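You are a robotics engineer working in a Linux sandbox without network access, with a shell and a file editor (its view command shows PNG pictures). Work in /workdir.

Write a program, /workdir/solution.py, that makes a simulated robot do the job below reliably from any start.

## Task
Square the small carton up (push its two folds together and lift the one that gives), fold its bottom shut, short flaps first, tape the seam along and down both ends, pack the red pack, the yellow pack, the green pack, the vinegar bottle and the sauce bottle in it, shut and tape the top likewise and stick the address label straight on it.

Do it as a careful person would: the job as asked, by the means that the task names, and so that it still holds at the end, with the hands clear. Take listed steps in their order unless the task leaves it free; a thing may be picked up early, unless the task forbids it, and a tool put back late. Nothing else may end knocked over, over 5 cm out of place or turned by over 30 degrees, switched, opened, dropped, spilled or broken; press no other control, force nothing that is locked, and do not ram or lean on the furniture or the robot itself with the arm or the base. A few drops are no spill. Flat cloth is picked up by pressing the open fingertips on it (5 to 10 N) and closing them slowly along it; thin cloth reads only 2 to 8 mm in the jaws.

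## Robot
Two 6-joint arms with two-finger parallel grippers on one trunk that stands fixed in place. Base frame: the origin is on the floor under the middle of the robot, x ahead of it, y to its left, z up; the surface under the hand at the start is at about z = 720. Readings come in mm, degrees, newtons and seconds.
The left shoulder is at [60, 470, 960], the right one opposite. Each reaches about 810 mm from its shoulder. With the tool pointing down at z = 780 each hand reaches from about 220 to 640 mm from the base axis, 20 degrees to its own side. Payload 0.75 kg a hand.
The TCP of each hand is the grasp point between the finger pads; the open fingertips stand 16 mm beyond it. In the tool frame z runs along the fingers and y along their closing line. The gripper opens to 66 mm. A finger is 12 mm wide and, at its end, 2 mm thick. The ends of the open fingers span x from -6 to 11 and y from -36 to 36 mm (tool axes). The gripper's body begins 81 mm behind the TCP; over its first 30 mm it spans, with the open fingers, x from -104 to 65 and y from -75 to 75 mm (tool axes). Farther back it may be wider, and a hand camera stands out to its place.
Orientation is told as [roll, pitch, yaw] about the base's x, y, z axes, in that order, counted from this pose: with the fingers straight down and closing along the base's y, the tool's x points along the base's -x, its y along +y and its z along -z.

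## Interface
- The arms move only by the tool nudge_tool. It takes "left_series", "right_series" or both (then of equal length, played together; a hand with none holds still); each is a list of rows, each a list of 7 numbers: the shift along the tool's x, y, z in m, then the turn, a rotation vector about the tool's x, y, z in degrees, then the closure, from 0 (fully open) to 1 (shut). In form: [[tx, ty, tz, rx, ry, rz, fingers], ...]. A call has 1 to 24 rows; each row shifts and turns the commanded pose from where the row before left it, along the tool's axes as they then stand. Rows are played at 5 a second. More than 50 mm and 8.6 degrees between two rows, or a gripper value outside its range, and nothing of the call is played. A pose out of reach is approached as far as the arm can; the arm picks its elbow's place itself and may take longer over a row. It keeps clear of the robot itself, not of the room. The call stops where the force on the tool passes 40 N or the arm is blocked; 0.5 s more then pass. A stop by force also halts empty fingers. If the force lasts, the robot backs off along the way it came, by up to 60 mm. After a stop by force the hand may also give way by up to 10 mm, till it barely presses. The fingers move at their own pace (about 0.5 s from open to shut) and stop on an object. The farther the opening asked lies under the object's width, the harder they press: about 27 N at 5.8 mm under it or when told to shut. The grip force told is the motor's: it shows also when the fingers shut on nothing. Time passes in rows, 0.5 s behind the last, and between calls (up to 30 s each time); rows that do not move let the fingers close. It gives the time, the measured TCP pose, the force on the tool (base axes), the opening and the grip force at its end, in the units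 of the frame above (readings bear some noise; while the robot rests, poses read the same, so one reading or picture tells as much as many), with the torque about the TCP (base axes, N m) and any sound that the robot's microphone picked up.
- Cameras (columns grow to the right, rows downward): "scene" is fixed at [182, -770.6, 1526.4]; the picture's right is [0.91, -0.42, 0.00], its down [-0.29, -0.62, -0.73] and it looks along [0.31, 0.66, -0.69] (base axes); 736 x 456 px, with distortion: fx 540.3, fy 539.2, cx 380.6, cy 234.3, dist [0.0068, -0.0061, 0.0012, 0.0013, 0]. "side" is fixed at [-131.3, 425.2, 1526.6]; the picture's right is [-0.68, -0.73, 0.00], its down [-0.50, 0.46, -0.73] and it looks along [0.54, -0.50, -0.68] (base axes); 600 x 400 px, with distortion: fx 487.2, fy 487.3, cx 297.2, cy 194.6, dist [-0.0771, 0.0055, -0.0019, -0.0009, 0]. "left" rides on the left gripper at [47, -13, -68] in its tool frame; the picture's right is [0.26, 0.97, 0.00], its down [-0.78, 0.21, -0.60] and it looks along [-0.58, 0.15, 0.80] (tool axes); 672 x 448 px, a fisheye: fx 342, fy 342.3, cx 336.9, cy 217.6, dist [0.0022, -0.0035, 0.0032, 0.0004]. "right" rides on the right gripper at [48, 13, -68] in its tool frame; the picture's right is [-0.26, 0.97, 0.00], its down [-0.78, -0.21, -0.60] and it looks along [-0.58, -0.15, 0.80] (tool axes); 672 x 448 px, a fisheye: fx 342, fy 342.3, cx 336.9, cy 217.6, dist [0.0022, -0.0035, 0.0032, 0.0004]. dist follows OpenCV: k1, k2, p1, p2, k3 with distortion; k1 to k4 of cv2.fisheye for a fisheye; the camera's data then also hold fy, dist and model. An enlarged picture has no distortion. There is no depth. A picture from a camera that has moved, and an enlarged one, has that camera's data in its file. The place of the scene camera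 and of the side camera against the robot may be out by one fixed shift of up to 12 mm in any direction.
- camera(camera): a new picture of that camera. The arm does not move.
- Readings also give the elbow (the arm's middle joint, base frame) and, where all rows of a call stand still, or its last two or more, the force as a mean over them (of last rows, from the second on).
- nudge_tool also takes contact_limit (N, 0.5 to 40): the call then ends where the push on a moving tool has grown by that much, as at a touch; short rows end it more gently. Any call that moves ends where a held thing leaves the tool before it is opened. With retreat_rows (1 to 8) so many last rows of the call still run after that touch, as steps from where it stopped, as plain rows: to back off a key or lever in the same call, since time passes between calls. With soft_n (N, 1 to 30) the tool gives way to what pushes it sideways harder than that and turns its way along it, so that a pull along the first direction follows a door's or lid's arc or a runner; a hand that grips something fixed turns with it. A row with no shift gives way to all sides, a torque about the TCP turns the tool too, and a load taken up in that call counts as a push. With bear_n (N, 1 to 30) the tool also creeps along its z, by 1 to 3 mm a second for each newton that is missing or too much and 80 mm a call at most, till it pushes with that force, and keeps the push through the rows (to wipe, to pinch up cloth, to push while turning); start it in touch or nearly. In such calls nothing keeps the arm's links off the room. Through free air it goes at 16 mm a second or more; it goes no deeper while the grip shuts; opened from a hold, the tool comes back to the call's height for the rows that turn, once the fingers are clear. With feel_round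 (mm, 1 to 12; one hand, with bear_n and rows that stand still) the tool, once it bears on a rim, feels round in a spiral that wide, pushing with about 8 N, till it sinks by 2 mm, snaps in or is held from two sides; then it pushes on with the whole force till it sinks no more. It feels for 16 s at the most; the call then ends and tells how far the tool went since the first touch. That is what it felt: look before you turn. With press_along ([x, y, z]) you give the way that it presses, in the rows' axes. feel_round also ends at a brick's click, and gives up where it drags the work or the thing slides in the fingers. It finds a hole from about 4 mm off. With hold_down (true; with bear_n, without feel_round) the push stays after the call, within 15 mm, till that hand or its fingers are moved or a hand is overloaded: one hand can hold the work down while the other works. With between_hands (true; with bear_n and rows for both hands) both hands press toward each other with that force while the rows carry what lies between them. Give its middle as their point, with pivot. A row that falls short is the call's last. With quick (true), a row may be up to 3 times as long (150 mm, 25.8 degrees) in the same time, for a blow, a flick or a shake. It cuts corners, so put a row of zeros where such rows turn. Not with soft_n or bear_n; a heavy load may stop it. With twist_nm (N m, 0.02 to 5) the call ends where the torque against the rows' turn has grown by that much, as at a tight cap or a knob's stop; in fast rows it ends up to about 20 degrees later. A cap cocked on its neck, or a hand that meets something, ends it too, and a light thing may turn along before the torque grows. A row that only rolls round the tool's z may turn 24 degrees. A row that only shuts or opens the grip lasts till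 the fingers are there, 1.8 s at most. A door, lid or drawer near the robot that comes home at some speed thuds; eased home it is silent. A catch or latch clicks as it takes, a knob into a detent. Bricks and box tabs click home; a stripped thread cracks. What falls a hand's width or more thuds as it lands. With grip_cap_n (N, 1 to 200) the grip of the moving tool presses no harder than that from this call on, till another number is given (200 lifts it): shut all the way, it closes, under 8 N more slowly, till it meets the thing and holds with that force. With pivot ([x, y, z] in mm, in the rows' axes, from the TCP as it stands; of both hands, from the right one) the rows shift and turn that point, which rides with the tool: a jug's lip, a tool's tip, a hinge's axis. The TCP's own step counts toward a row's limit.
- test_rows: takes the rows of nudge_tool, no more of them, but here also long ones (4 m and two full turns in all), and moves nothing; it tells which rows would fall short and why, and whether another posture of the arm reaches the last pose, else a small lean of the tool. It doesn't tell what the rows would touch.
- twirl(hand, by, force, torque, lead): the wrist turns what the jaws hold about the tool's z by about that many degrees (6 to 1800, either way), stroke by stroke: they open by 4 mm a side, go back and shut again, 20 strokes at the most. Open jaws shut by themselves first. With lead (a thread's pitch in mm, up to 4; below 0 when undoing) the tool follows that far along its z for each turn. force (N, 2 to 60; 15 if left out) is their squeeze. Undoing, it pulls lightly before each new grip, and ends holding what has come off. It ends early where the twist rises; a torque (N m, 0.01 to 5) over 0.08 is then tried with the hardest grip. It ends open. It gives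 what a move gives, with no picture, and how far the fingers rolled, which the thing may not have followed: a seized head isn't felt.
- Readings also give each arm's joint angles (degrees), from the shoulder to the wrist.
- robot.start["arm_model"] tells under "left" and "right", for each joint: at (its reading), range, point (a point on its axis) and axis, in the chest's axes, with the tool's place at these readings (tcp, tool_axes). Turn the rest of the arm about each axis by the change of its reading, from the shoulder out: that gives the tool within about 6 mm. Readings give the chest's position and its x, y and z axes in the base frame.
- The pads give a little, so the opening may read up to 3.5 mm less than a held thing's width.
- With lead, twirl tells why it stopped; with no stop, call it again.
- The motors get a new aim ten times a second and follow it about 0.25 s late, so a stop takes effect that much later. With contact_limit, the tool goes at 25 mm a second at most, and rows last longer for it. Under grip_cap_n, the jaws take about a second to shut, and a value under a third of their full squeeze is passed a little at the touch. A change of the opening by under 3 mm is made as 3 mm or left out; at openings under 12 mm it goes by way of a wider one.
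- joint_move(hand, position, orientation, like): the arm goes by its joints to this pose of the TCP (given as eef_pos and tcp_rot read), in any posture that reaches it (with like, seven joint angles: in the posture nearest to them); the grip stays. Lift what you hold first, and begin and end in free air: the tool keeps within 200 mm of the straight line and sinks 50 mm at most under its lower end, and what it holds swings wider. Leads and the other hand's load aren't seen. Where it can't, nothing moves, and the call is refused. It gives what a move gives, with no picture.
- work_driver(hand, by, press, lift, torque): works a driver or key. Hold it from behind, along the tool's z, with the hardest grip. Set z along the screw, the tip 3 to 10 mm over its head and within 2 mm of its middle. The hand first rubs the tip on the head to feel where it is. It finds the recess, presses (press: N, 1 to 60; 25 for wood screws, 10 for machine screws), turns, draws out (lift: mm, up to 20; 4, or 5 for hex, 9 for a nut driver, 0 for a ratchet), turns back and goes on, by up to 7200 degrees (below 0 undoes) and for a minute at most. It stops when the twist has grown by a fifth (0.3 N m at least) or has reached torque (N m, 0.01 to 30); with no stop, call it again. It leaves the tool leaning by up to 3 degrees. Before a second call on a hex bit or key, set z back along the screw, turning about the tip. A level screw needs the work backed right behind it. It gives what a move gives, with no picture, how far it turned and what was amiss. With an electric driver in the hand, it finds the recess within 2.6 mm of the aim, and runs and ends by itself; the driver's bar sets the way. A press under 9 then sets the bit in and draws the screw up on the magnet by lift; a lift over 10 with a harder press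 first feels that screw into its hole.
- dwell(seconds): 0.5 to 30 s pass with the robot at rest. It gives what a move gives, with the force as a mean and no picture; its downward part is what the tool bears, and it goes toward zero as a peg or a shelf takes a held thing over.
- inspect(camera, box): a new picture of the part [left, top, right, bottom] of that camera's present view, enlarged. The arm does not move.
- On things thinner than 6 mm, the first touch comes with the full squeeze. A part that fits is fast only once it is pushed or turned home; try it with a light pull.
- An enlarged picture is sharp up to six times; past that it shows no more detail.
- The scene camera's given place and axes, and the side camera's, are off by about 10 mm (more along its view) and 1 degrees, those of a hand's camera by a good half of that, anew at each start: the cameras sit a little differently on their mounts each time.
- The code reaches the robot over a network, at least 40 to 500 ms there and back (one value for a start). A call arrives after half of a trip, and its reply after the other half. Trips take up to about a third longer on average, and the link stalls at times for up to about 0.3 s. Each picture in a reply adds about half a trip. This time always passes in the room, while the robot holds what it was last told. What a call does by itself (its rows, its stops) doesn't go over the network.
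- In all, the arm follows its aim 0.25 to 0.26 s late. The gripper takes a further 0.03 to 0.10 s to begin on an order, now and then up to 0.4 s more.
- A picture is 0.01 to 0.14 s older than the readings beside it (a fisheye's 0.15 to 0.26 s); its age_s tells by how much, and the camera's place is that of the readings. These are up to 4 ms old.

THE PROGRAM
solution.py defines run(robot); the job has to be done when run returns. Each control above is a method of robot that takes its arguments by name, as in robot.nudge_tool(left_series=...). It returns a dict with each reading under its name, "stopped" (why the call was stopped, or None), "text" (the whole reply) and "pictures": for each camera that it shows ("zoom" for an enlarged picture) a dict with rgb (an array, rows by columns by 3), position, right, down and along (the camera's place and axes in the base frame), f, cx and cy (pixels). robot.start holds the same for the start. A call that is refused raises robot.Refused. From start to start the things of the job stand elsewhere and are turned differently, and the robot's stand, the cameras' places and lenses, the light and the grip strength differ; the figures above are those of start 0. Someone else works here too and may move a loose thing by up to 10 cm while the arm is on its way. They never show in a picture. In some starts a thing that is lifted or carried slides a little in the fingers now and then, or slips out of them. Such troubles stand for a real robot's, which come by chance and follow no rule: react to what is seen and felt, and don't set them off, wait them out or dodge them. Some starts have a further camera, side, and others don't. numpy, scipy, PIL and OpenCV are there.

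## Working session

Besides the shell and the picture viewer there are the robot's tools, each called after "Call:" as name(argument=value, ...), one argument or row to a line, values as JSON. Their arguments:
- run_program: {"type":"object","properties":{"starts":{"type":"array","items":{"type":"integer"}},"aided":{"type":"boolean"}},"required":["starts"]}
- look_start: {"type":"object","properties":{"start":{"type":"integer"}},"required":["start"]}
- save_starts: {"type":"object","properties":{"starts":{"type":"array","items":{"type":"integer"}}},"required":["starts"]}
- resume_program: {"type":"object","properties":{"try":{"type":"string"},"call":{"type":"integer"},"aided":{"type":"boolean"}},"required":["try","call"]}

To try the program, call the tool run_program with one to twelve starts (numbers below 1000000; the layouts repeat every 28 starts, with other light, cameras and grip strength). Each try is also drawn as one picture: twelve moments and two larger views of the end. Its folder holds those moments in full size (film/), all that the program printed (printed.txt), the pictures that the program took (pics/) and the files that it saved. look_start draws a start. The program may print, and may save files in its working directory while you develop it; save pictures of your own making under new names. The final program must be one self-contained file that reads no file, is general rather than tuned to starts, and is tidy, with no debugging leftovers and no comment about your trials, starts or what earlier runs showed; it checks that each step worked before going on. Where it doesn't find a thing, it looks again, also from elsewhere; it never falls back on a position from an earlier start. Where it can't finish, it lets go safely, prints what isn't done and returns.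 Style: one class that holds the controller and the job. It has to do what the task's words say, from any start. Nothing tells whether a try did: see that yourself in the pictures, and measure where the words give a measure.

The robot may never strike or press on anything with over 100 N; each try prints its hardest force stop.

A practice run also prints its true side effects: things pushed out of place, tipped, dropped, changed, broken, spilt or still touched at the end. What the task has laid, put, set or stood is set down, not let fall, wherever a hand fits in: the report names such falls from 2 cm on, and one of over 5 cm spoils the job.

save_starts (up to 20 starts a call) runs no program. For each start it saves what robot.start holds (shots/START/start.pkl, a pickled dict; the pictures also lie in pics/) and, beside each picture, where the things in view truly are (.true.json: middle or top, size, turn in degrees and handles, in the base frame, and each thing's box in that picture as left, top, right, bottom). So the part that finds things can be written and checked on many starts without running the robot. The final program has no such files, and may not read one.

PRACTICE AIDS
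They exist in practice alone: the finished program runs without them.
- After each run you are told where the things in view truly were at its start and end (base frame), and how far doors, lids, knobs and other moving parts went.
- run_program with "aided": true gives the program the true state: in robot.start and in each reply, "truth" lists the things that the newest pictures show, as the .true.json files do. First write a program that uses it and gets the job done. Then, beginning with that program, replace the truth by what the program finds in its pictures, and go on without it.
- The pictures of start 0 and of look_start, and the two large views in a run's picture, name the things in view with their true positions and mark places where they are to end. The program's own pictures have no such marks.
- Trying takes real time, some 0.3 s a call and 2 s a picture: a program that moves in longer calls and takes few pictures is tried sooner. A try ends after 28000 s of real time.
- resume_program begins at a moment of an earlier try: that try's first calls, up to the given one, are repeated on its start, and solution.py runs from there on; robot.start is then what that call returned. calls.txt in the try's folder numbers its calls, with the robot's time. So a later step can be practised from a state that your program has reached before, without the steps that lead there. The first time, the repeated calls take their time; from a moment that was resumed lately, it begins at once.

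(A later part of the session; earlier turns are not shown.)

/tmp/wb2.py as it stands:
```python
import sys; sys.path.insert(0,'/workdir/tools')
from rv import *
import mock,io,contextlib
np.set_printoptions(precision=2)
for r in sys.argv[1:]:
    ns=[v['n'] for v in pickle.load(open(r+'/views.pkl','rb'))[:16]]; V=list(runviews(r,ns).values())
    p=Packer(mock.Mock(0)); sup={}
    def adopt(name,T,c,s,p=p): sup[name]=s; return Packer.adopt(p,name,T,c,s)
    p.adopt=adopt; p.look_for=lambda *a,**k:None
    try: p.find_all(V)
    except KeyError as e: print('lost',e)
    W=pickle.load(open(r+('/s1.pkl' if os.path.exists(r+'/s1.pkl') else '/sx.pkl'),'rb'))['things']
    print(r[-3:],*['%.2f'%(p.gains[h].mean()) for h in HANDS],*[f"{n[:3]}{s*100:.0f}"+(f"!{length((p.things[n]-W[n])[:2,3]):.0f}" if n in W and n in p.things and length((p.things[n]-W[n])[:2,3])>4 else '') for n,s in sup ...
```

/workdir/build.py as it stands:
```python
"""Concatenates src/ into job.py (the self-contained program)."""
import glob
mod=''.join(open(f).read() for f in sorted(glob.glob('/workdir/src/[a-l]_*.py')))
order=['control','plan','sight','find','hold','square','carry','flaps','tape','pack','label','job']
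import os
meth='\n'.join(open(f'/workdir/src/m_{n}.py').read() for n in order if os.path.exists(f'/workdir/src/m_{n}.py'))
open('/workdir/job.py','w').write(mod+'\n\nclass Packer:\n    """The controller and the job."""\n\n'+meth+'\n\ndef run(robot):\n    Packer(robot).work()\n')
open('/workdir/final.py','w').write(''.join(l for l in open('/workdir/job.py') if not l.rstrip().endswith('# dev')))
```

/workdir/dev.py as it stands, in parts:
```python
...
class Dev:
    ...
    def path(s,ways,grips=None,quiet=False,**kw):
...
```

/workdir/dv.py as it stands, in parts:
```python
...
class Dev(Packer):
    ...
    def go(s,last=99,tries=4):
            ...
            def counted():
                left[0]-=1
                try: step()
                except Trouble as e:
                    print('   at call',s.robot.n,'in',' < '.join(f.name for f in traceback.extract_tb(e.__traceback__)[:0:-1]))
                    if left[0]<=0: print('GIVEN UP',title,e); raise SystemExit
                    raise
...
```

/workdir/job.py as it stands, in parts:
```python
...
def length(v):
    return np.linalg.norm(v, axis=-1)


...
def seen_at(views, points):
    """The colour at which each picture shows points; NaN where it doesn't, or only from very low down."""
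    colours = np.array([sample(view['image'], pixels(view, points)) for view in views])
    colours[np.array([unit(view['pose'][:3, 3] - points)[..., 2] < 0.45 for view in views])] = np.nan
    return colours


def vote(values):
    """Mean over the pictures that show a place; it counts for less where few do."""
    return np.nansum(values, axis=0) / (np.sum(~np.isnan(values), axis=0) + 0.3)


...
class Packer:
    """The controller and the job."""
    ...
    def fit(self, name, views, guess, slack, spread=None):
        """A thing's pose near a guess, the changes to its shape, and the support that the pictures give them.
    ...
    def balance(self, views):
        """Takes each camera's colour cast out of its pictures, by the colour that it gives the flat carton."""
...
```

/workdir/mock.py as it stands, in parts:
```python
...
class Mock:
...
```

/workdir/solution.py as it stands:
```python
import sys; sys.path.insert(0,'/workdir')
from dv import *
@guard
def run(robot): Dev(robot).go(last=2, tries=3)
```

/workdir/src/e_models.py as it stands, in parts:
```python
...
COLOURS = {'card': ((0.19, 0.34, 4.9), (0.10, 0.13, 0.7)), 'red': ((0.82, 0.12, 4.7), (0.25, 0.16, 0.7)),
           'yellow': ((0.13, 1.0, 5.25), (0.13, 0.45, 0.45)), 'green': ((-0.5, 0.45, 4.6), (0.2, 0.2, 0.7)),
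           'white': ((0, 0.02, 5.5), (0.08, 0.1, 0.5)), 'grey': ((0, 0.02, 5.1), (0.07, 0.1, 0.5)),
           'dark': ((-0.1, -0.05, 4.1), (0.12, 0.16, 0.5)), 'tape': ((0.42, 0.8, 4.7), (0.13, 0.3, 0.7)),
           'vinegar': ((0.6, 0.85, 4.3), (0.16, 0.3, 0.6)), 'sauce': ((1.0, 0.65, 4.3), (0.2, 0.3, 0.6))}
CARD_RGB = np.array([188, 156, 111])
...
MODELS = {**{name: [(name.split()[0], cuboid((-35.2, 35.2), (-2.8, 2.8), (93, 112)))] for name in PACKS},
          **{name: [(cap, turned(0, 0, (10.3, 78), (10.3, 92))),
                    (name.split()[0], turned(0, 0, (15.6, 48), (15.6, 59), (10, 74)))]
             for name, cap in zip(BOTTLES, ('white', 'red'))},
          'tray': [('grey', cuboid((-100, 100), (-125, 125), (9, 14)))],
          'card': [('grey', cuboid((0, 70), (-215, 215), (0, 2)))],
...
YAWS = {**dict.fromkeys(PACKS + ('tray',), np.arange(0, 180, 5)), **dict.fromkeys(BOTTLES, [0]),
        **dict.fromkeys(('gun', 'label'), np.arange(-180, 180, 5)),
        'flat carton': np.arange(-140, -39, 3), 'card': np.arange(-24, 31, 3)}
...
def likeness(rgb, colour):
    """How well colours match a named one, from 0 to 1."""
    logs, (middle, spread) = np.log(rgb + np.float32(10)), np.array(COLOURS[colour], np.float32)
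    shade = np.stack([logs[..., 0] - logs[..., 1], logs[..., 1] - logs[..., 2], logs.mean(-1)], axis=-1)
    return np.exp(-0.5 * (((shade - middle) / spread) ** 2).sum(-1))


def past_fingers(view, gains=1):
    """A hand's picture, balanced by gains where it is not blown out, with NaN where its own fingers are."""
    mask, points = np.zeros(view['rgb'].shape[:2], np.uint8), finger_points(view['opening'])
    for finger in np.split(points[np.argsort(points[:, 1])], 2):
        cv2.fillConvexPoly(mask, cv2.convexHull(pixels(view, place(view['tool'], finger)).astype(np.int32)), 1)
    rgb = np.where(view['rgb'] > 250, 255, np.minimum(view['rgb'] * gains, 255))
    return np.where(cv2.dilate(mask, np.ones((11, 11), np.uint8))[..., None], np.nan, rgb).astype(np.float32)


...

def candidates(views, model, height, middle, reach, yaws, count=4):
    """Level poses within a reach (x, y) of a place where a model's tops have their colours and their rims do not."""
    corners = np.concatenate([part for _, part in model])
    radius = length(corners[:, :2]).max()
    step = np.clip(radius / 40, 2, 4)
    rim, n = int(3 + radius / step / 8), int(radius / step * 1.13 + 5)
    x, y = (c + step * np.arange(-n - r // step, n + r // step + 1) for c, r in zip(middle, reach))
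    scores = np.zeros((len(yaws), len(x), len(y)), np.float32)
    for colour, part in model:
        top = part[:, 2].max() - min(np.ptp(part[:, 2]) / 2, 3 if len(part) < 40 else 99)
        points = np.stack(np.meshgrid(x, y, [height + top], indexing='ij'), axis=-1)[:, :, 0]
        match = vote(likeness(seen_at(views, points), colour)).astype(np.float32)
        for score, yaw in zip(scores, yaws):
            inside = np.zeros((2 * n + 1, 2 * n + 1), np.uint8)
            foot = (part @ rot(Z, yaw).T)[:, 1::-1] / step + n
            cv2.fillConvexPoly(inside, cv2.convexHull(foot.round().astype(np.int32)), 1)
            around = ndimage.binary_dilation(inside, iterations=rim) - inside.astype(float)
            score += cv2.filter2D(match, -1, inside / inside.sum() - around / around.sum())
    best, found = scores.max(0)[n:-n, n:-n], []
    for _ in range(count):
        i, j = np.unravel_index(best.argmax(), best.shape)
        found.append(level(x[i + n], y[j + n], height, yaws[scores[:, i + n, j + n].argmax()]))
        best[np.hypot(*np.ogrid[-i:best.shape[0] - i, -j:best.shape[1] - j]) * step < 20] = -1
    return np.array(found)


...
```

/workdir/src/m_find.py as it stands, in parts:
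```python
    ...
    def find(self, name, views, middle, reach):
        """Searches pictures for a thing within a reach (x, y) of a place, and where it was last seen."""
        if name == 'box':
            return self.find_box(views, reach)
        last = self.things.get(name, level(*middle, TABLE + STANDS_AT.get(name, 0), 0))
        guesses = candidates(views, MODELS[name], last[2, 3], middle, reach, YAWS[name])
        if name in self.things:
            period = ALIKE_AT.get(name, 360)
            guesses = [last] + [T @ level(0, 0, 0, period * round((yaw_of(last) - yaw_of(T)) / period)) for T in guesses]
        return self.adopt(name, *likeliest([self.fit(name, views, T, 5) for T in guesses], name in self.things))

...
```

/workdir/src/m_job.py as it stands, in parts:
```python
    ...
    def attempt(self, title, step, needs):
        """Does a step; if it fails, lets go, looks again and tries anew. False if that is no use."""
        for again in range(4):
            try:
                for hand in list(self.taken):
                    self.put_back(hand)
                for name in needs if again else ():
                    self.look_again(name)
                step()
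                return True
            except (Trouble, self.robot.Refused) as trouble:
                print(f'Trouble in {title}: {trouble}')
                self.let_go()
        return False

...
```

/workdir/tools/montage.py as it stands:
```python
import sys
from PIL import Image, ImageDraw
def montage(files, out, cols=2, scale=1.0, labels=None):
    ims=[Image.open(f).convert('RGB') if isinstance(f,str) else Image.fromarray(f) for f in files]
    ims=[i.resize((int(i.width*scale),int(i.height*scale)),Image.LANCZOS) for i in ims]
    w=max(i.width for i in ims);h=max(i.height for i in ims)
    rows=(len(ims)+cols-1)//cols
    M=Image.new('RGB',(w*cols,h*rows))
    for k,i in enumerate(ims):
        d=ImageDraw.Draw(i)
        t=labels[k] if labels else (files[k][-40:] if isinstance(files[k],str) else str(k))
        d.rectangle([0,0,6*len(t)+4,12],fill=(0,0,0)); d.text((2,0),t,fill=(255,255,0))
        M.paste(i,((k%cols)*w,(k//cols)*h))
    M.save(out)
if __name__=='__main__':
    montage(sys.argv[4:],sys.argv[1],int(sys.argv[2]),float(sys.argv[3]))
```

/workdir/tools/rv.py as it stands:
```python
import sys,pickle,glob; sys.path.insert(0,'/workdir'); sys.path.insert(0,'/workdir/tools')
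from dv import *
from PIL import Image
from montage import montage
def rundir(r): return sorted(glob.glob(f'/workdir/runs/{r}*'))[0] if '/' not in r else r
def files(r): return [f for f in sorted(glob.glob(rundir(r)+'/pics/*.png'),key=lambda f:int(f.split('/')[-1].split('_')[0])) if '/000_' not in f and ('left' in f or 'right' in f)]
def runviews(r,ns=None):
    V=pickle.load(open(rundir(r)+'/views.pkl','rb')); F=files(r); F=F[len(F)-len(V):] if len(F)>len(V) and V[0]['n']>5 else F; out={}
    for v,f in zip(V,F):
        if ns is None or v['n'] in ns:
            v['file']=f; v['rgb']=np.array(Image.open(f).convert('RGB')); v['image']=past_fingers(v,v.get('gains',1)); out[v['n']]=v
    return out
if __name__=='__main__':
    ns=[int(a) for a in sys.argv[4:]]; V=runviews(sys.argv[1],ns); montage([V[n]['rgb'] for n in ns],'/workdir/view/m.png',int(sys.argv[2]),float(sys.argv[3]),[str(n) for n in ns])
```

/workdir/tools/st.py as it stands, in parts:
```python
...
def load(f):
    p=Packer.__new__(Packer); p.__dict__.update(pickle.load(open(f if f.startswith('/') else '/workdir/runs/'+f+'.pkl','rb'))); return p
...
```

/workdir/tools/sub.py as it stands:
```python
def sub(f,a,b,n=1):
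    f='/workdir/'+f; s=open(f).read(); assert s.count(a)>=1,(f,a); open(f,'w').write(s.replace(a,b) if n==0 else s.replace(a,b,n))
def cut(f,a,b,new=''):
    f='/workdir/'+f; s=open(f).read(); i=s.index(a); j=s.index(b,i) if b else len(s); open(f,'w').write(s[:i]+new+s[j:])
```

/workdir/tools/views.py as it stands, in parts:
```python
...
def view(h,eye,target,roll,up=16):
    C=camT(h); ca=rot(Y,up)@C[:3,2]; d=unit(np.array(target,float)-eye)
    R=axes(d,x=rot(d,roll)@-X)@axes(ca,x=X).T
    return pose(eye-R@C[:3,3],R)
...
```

```bash
cd /workdir && cat > /tmp/y.py <<'E'
import sys; sys.path.insert(0,'/workdir/tools')
from rv import *
import mock
for r in sys.argv[1:]:
    ns=[v['n'] for v in pickle.load(open(r+'/views.pkl','rb'))[:16]]; V=list(runviews(r,ns).values())
    for v in V: v['image']=past_fingers(v,1)
    p=Packer(mock.Mock(0)); S=pickle.load(open(r+('/s1.pkl' if os.path.exists(r+'/s1.pkl') else '/sx.pkl'),'rb')); p.things=dict(S['things']); p.balance(V); t=S['_T']['yellow pack']['centre']
    G=candidates(V,MODELS['yellow pack'],726,p.things['tray'][:2,3],(160,160),YAWS['yellow pack'],4); o=[]
    for g in G:
        T,_,s=p.fit('yellow pack',V,g,5); o.append('%3d:%.2f'%(length(T[:2,3]-t[:2]),s))
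    print(r[-3:],*o)
E
R="runs/104_start116 runs/104_start122 runs/104_start125 runs/104_start126 runs/104_start127 runs/104_start130 runs/104_start131 runs/104_start132 runs/104_start136 runs/104_start138 runs/104_start139"
python3 /tmp/y.py $R > /tmp/y0.txt 2>&1
python3 - <<'E'
import sys; sys.path.insert(0,'tools')
from sub import *
sub('src/e_models.py',"""           'vinegar': ((0.6, 0.85, 4.3), (0.16, 0.3, 0.6)), 'sauce': ((1.0, 0.65, 4.3), (0.2, 0.3, 0.6))}""",
"""           'vinegar': ((0.6, 0.85, 4.3), (0.16, 0.3, 0.6)), 'sauce': ((1.0, 0.65, 4.3), (0.2, 0.3, 0.6)),
           'cloth': ((0.105, 0.98, 4.8), (0.04, 0.3, 0.3))}""")
sub('src/e_models.py',"""'yellow': ((0.13, 1.0, 5.25), (0.13, 0.45, 0.45))""","""'yellow': ((0.16, 0.9, 5.1), (0.14, 0.4, 0.55))""")
sub('src/e_models.py',"""    \"\"\"How well colours match a named one, from 0 to 1.\"\"\"""","""    \"\"\"How well colours match a named one, from 0 to 1. The table cloth's own yellow does not count as yellow.\"\"\"""")
sub('src/e_models.py',"""    return np.exp(-0.5 * (((shade - middle) / spread) ** 2).sum(-1))
""","""    match = np.exp(-0.5 * (((shade - middle) / spread) ** 2).sum(-1))
    return match * (1 - likeness(rgb, 'cloth')) if colour == 'yellow' else match
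""")
E
python3 build.py; python3 /tmp/y.py $R > /tmp/y1.txt 2>&1; paste /tmp/y0.txt /tmp/y1.txt
```

```text
116   4:0.25  21:0.18 195:0.07  55:0.10	116   3:0.30   3:0.29  20:0.20  40:0.18
122   6:0.31  19:0.19  19:0.21 182:0.07	122 229:0.09   6:0.38 222:0.16 206:0.20
125   3:0.43  23:0.35   9:0.35  31:0.25	125   3:0.43  22:0.33   9:0.34  39:0.25
126   6:0.33  13:0.23  32:0.21  34:0.17	126   5:0.36  16:0.22  33:0.21 181:0.17
127   5:0.35  17:0.26  24:0.28  41:0.18	127   5:0.38  22:0.29  18:0.26  41:0.23
130   3:0.39  19:0.26  17:0.29 167:0.07	130   3:0.44  19:0.31  20:0.28  79:0.13
131   3:0.32  22:0.21  19:0.23  85:0.13	131   3:0.36  17:0.25 243:0.17  84:0.13
132   6:0.21  23:0.15  21:0.13  39:0.13	132   6:0.25  22:0.16  26:0.15  40:0.14
136   4:0.29 179:0.11  25:0.19   4:0.29	136   4:0.36   3:0.36  21:0.23 213:0.19
138   6:0.35   9:0.28  28:0.20  28:0.23	138   6:0.38   6:0.40  28:0.20 137:0.16
139 184:0.17 190:0.13 203:0.25   6:0.26	139  96:0.14 148:0.12  96:0.12  87:0.17
```

```bash
cd /workdir && cat > /tmp/ym.py <<'E'
import sys; sys.path.insert(0,'/workdir/tools')
from rv import *
import mock
ims=[]
for r in sys.argv[1:]:
    ns=[v['n'] for v in pickle.load(open(r+'/views.pkl','rb'))[:16]]; V=list(runviews(r,ns).values())
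    for v in V: v['image']=past_fingers(v,1)
    p=Packer(mock.Mock(0)); S=pickle.load(open(r+('/s1.pkl' if os.path.exists(r+'/s1.pkl') else '/sx.pkl'),'rb')); p.things=dict(S['things']); p.balance(V); t=S['_T']['yellow pack']['centre']
    c=p.things['tray'][:2,3]; x,y=(np.arange(-200,200,2.)+k for k in c); P=np.stack(np.meshgrid(x,y,[835.],indexing='ij'),-1)[:,:,0]
    C=seen_at(V,P); m=vote(likeness(C,'yellow')); print(p.gains)
    ims.append(np.repeat((m*255)[...,None],3,2).astype(np.uint8)); ims.append(np.nan_to_num(np.nanmean(C,0)).astype(np.uint8))
    i,j=((np.array(t[:2])-c+200)/2).astype(int)
    for k in np.argsort(np.isnan(C[:,i-20:i+20,j-20:j+20,0]).mean((1,2)))[:6]: ims.append(np.nan_to_num(C[k]).astype(np.uint8))
    for im in ims[-8:]: cv2.circle(im,(int(j),int(i)),22,(0,0,255),1)
montage(ims,'view/m.png',4,1.6,['']*len(ims))
E
python3 /tmp/ym.py runs/104_start139 2>&1 | grep -v -i warn
```

```text
  ims.append(np.repeat((m*255)[...,None],3,2).astype(np.uint8)); ims.append(np.nan_to_num(np.nanmean(C,0)).astype(np.uint8))
{'left': array([0.8, 0.8, 0.8]), 'right': array([1. , 1. , 0.9])}
```

View /workdir/view/m.png

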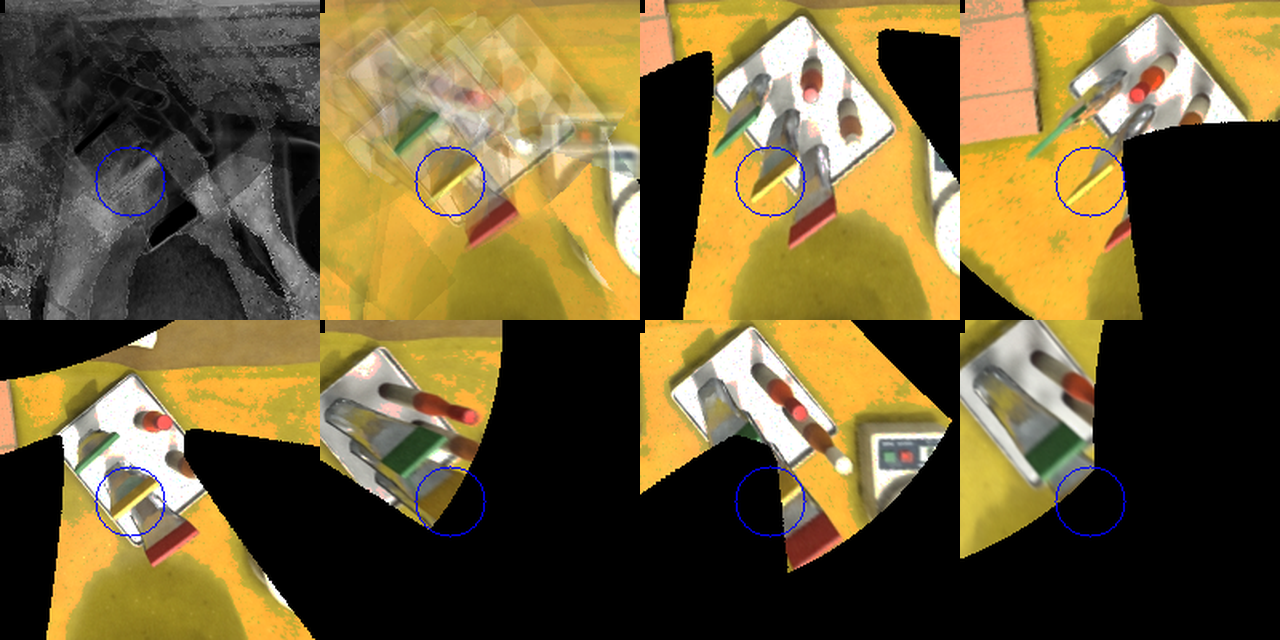

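```bash
cd /workdir && python3 - <<'E'
import sys; sys.path.insert(0,'tools')
from sub import *
sub('src/e_models.py',"""    rgb = np.where(view['rgb'] > 250, 255, np.minimum(view['rgb'] * gains, 255))
""","""    tinted = np.clip((250.0 - view['rgb'].min(2, keepdims=True)) / 35, 0, 1)
    rgb = np.minimum(view['rgb'] * (1 + tinted * (gains - 1)), 255)
""")
sub('src/e_models.py',"balanced by gains where it is not blown out,","balanced by gains where it is not blown out to white,")
E
python3 build.py
R="runs/104_start116 runs/104_start122 runs/104_start125 runs/104_start126 runs/104_start127 runs/104_start130 runs/104_start131 runs/104_start132 runs/104_start136 runs/104_start138 runs/104_start139"
python3 /tmp/y.py $R > /tmp/y2.txt 2>&1 & python3 /tmp/ym.py runs/104_start139 2>&1 | grep -v -i warn; wait; paste /tmp/y1.txt /tmp/y2.txt
```

```text
  ims.append(np.repeat((m*255)[...,None],3,2).astype(np.uint8)); ims.append(np.nan_to_num(np.nanmean(C,0)).astype(np.uint8))
{'left': array([0.8, 0.8, 0.8]), 'right': array([1. , 1. , 0.9])}
116   3:0.30   3:0.29  20:0.20  40:0.18	116   3:0.30   3:0.29  20:0.20  40:0.18
122 229:0.09   6:0.38 222:0.16 206:0.20	122 229:0.09   6:0.38 222:0.16 206:0.20
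125   3:0.43  22:0.33   9:0.34  39:0.25	125   3:0.39  22:0.31   8:0.32 173:0.06
126   5:0.36  16:0.22  33:0.21 181:0.17	126   5:0.36  16:0.22  33:0.21 181:0.17
127   5:0.38  22:0.29  18:0.26  41:0.23	127   5:0.34  22:0.25  17:0.24 164:0.04
130   3:0.44  19:0.31  20:0.28  79:0.13	130   3:0.40  19:0.26  16:0.25  79:0.13
131   3:0.36  17:0.25 243:0.17  84:0.13	131   3:0.34 243:0.17  77:0.11  82:0.11
132   6:0.25  22:0.16  26:0.15  40:0.14	132   6:0.25  22:0.16  26:0.15  40:0.14
136   4:0.36   3:0.36  21:0.23 213:0.19	136   4:0.36   4:0.36 213:0.19  21:0.22
138   6:0.38   6:0.40  28:0.20 137:0.16	138   6:0.37   6:0.40  28:0.20 137:0.16
139  96:0.14 148:0.12  96:0.12  87:0.17	139  96:0.12   6:0.24  31:0.15  97:0.10
```

```bash
cd /workdir && python3 - <<'E'
import sys; sys.path.insert(0,'tools')
from sub import *
sub('src/m_find.py',"guesses = candidates(views, MODELS[name], last[2, 3], middle, reach, YAWS[name])","guesses = candidates(views, MODELS[name], last[2, 3], middle, reach, YAWS[name], 7 if 'yellow' in name else 4)")
sub('src/e_models.py',"yaws, count=4):","yaws, count):")
sub('/tmp/wb2.py',"    p=Packer(","    for v in V: v['image']=past_fingers(v,1)\n    p=Packer(")
E
python3 build.py; grep -n "candidates(" src/*.py | cut -c1-120
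python3 /tmp/wb2.py runs/104_start{115,116,122,125,126,127} > /tmp/a.txt 2>&1 & python3 /tmp/wb2.py runs/104_start{130,131,132,136,138,139} > /tmp/b.txt 2>&1; wait; cat /tmp/a.txt /tmp/b.txt; cat src/m_sight.py
```

```text
src/e_models.py:89:def candidates(views, model, height, middle, reach, yaws, count):
src/m_find.py:47:        guesses = candidates(views, MODELS[name], last[2, 3], middle, reach, YAWS[name], 7 if 'yellow' 
src/m_find.py:62:            guesses = candidates(views, bulk, turned_box[2, 3], box[:2, 3], reach, yaw_of(box) + np.ara
115 0.98 1.11 fla41 car27 tra49 lab45 gun32 red53 yel27 gre38 vin26 sau31 edge 0
116 1.16 0.93 fla45 car23 tra40 lab46 gun35 red41 yel30 gre36 vin30 sau32 edge 0
122 1.01 0.74 fla47 car25 tra42 lab45 gun31 red45 yel38 gre46 vin32 sau35 edge 0
125 0.95 1.13 fla51 car29 tra54 lab52 gun33 red48 yel40 gre43 vin31 sau24 edge 0
126 1.19 1.15 fla44 car25 tra51 lab52 gun31 red42 yel36 gre48 vin31 sau25 edge 0
127 0.95 0.86 fla44 car26 tra40 lab46 gun33 red50 yel34 gre44 vin30 sau31 edge 0
130 0.87 0.79 fla42 car21 tra37 lab45 gun33 red45 yel40 gre45 vin32 sau29 edge 0
131 0.95 0.84 fla49 car26 tra48 lab46 gun36 red44 yel34 gre48 vin30 sau31 edge 2
132 0.99 1.00 fla50 car25!10 tra47 lab47 gun33 red41 yel25 gre34 vin31 sau27 edge 0
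136 1.04 0.90 fla48 car23!9 tra38 lab50 gun30 red44 yel36 gre40 vin26 sau31 edge 0
138 1.16 0.96 fla45 car28 tra42 lab52 gun35 red44 yel37 gre48 vin29 sau31 edge 0
139 0.81 1.00 fla44 car22 tra38 lab47 gun32 red40 yel23!100 gre45 vin24 sau28 edge 0
    # ------------------------------------------------------------------ cameras

    def photos(self, *hands):
        """Pictures of the hands' cameras, with the arms at rest."""
        self.drive({h: [self.goal[h]] for h in hands})
        return [self.view_of(h, self.robot.camera(camera=h)['pictures'][h]) for h in hands]

    def view_of(self, hand, picture):
        given = pose(picture['position'], axes(picture['along'], x=np.array(picture['right'])))
        view = {'rgb': picture['rgb'], 'hand': hand, 'model': picture['model'], 'dist': np.array(picture['dist']),
                'focal': np.array([picture['f'], picture['fy']]), 'centre': np.array([picture['cx'], picture['cy']]),
                'read': self.joints(hand) - self.zero[hand] - BACKLASH * self.sense[hand],
                'seat': inv(self.read_pose(hand)) @ given, 'opening': self.reply[hand + '_width']}
        self.seat[hand] = view['seat']
        view['image'] = past_fingers(self.locate(view), self.gains[hand])
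        return view

    def locate(self, view, slack=0.0):
        """Gives a picture the pose that follows from the present calibration."""
        hand = view['hand']
        view['joints'] = view['read'] + self.zero[hand] + slack
        view['tool'] = forward(hand, view['joints'])
        view['pose'] = view['tool'] @ self.mount[hand] @ view['seat']
        return view

    def calibrate(self, views):
        """Finds the joints' zero errors and the cameras' seats from points seen in pairs of pictures.

        Each picture also gets a little slack of its own in every joint. Returns the number of
        point pairs that agree with the result.
        """
        found, pairs = [features(view) for view in views], []
        for i, j in itertools.combinations(range(len(views)), 2):
            a, b = matches(found[i], found[j])
            moved = length(a - b) > 6
            if moved.sum() >= 8:
                pairs.append((i, j, sight_lines(views[i], a[moved]), sight_lines(views[j], b[moved])))
        steady = {}
        for hand in HANDS:
            own = [view for view in views if view['hand'] == hand]
            steady[hand] = dict(own[0], grey=np.percentile([v['rgb'].mean(2) for v in own], 70, axis=0).astype('f'))
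        spread = np.array(([2, 1, 1, 4, 3, 3] + [5, 5, 5, 0.3, 0.3, 0.3]) * 2 + [0.08] * 6 * len(views))
        state, agreeing = np.zeros(len(spread)), 0
        for tolerance in [30, 20, 14, 10, 7, 5, 3.5, 2.5, 2, 1.5, 1.2, 1, 0.8] + [0.7] * 7:
            effects = self.apply_calibration(views, state)
            normal, gradient, agreeing = np.diag(spread ** -2.0), state / spread ** 2, 0
            for i, j, a, b in pairs:
                A, B = views[i]['pose'], views[j]['pose']
                a, b, base = a @ A[:3, :3].T, b @ B[:3, :3].T, B[:3, 3] - A[:3, 3]
                e, across = unit(base), np.cross(a, b)
                scale = views[i]['focal'][0] / np.hypot(length(np.cross(a, e)), length(np.cross(b, e)))
                miss = across @ e * scale
                slide = (across - np.outer(across @ e, e)) / length(base)
                rows = (np.hstack([-slide, np.radians(np.cross(a, np.cross(b, e)))]) @ effects[i]
                        + np.hstack([slide, np.radians(np.cross(b, np.cross(e, a)))]) @ effects[j]) * scale[:, None]
                weight = 1 / (1 + (miss / tolerance) ** 2) ** 2 / tolerance ** 2
                normal += rows.T * weight @ rows
                gradient += rows.T @ (weight * miss)
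                agreeing += np.sum(np.abs(miss) < 1)
            for hand, first in zip(HANDS, (6, 18)) if tolerance < 2 else ():
                miss, rows = self.finger_misses(steady[hand], 12 if tolerance > 1 else 5)
                weight = 0.5 / (1 + (miss / tolerance / 3) ** 2)
                normal[first:first + 6, first:first + 6] += rows.T * weight @ rows
                gradient[first:first + 6] += rows.T @ (weight * miss)
            state -= np.linalg.solve(normal, gradient)
        self.apply_calibration(views, state)
        return agreeing

    def apply_calibration(self, views, state):
        """Adopts a calibration and tells how each camera pose changes with each of its numbers."""
        for hand, part in zip(HANDS, state[:24].reshape(2, 12)):
            self.goal[hand] = self.goal[hand] + part[:6] - self.zero[hand]
            self.zero[hand] = part[:6].copy()
            eye = next(view['seat'][:3, 3] for view in views if view['hand'] == hand)
            self.mount[hand] = pose(eye + part[6:9], rot(part[9:])) @ pose(-eye)
        effects = np.zeros((len(views), 6, len(state)))
        for k, view in enumerate(views):
            own, first = slice(24 + 6 * k, 30 + 6 * k), 12 * HANDS.index(view['hand'])
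            self.locate(view, state[own])
            J = jacobian(view['hand'], view['joints'], view['pose'][:3, 3])
            effects[k][:, own] = effects[k][:, first:first + 6] = J
            effects[k][:, first + 6:first + 12] = np.kron(np.eye(2), view['tool'][:3, :3])
        return effects

    def finger_misses(self, view, reach):
        """How far the fingers' outline is drawn from where it is seen, and how the camera's seat changes that."""
        view = dict(view, pose=self.mount[view['hand']] @ view['seat'])
        points, ways = along(np.concatenate([FINGER_OUTLINE, FINGER_OUTLINE[:, ::-1] * [1, -1, 1]]), 3)
        grey, uv, normal = cross_sections(view, view['grey'], points, ways, reach)
        offset, _ = peaks(ndimage.gaussian_filter1d(np.nan_to_num(grey), 1.5, axis=1, order=1))
        arms = np.radians(points - view['pose'][:3, 3])
        changes = [X, Y, Z] + [np.cross(e, arms) for e in (X, Y, Z)]
        return -offset, np.stack([((pixels(view, points - c) - uv) * normal).sum(1) for c in changes], axis=1)

    def viewpoint(self, hand, target, distance, bearing, height):
        """A posture from which a hand's camera sees a point past the fingers, from near the bearing and height asked."""
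        tries = np.array(list(itertools.product((0, -20, 20, -40, 40, -70, 70), (0, 15, -12, 30), (1, 0.85, 1.2),
                                                range(-120, 121, 30))))
        turn, rise, far, roll = tries.T
        up = np.minimum(height + rise, 88)
        back = np.column_stack([cos(bearing + turn) * cos(up), sin(bearing + turn) * cos(up), sin(up)])
        camera = axes(-back, y=X) @ rot(Z, roll) @ rot(X, -14)
        q = inverse(hand, pose(target + distance * far[:, None] * back, camera) @ inv(self.mount[hand] @ self.seat[hand]))
        cost = np.abs(turn) / 2 + np.abs(rise) / 1.5 + 40 * np.abs(far - 1) + length(q - REST) / 12
        order = np.flatnonzero(joint_room(q[:, None]) > 8)
        order = order[np.argsort(cost[order])][:60]
        room = self.clearance({hand: q[order]}, self.obstacles()) if len(order) else np.zeros(1)
        if room.max() < 20:
            return None
        return q[order[np.argmax(room >= min(room.max(), 45))]]

    def look(self, target, distance, bearings, height):
        """Pictures of a point; `bearings` tells for each hand from which side."""
        postures = {h: q for h, bearing in bearings.items()
                    for q in [self.viewpoint(h, target, distance, bearing, height)] if q is not None}
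        if len(postures) > 1 and apart(*postures.values()) < 30:
            return [view for h in postures for view in self.look(target, distance, {h: bearings[h]}, height)]
        postures = {h: q for h, q in postures.items() if self.route({h: q}, self.obstacles())}
        if not postures:
            return []
        self.travel(postures, opening={h: OPENING for h in postures if not len(self.held[h])})
        return self.photos(*postures)Traceback (most recent call last):
  File "<stdin>", line 5, in <module>
  File "/workdir/tools/sub.py", line 2, in sub
    f='/workdir/'+f; s=open(f).read(); assert s.count(a)>=1,(f,a); open(f,'w').write(s.replace(a,b) if n==0 else s.replace(a,b,n))
                       ~~~~^^^
FileNotFoundError: [Errno 2] No such file or directory: '/workdir//tmp/wb2.py'
```

```bash
cd /workdir && python3 - <<'E'
import sys; sys.path.insert(0,'tools')
from sub import *
sub('src/m_job.py',"except (Trouble, self.robot.Refused) as trouble:","except Exception as trouble:")
sub('src/m_hold.py',"except (Trouble, self.robot.Refused) as trouble:","except Exception as trouble:")
sub('dv.py',"""                except Trouble as e:
""","""                except Exception as e:
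                    if not isinstance(e,Trouble): traceback.print_exc(file=sys.stdout)
""")
E
sed -i "s/^    p=Packer(/    for v in V: v['image']=past_fingers(v,1)\n    p=Packer(/" /tmp/wb2.py
tools/sol <<'E'
@guard
def run(robot): Dev(robot).go(tries=3)
E
cat tools/mockall.sh; tools/mockall.sh 3 20 >/dev/null 2>&1; python3 tools/mocksum.py 3 20
```

```text
#!/bin/bash
cd /workdir; mkdir -p /tmp/ml; export OMP_NUM_THREADS=1 OPENBLAS_NUM_THREADS=1
echo $@ | tr ' ' '\n' | xargs -P2 -I{} sh -c 'python3 mock.py {} > /tmp/ml/{}.txt 2>&1'
3 P20 P20 S[ 340 -100 -41 ] 21 c-90:21 c0:32 S[ 370 -145 -41 ] 16 c-90:16 c-90:21 l25 l25 l25 l25 l25 OK 22
20 P18 P18 S[ 340 -100 -41 ] 30 c-90:26 S[ 370 -145 -41 ] 16 c-90:16 c-90:21 l24 l24 l24 l25 l25 OK 23
```

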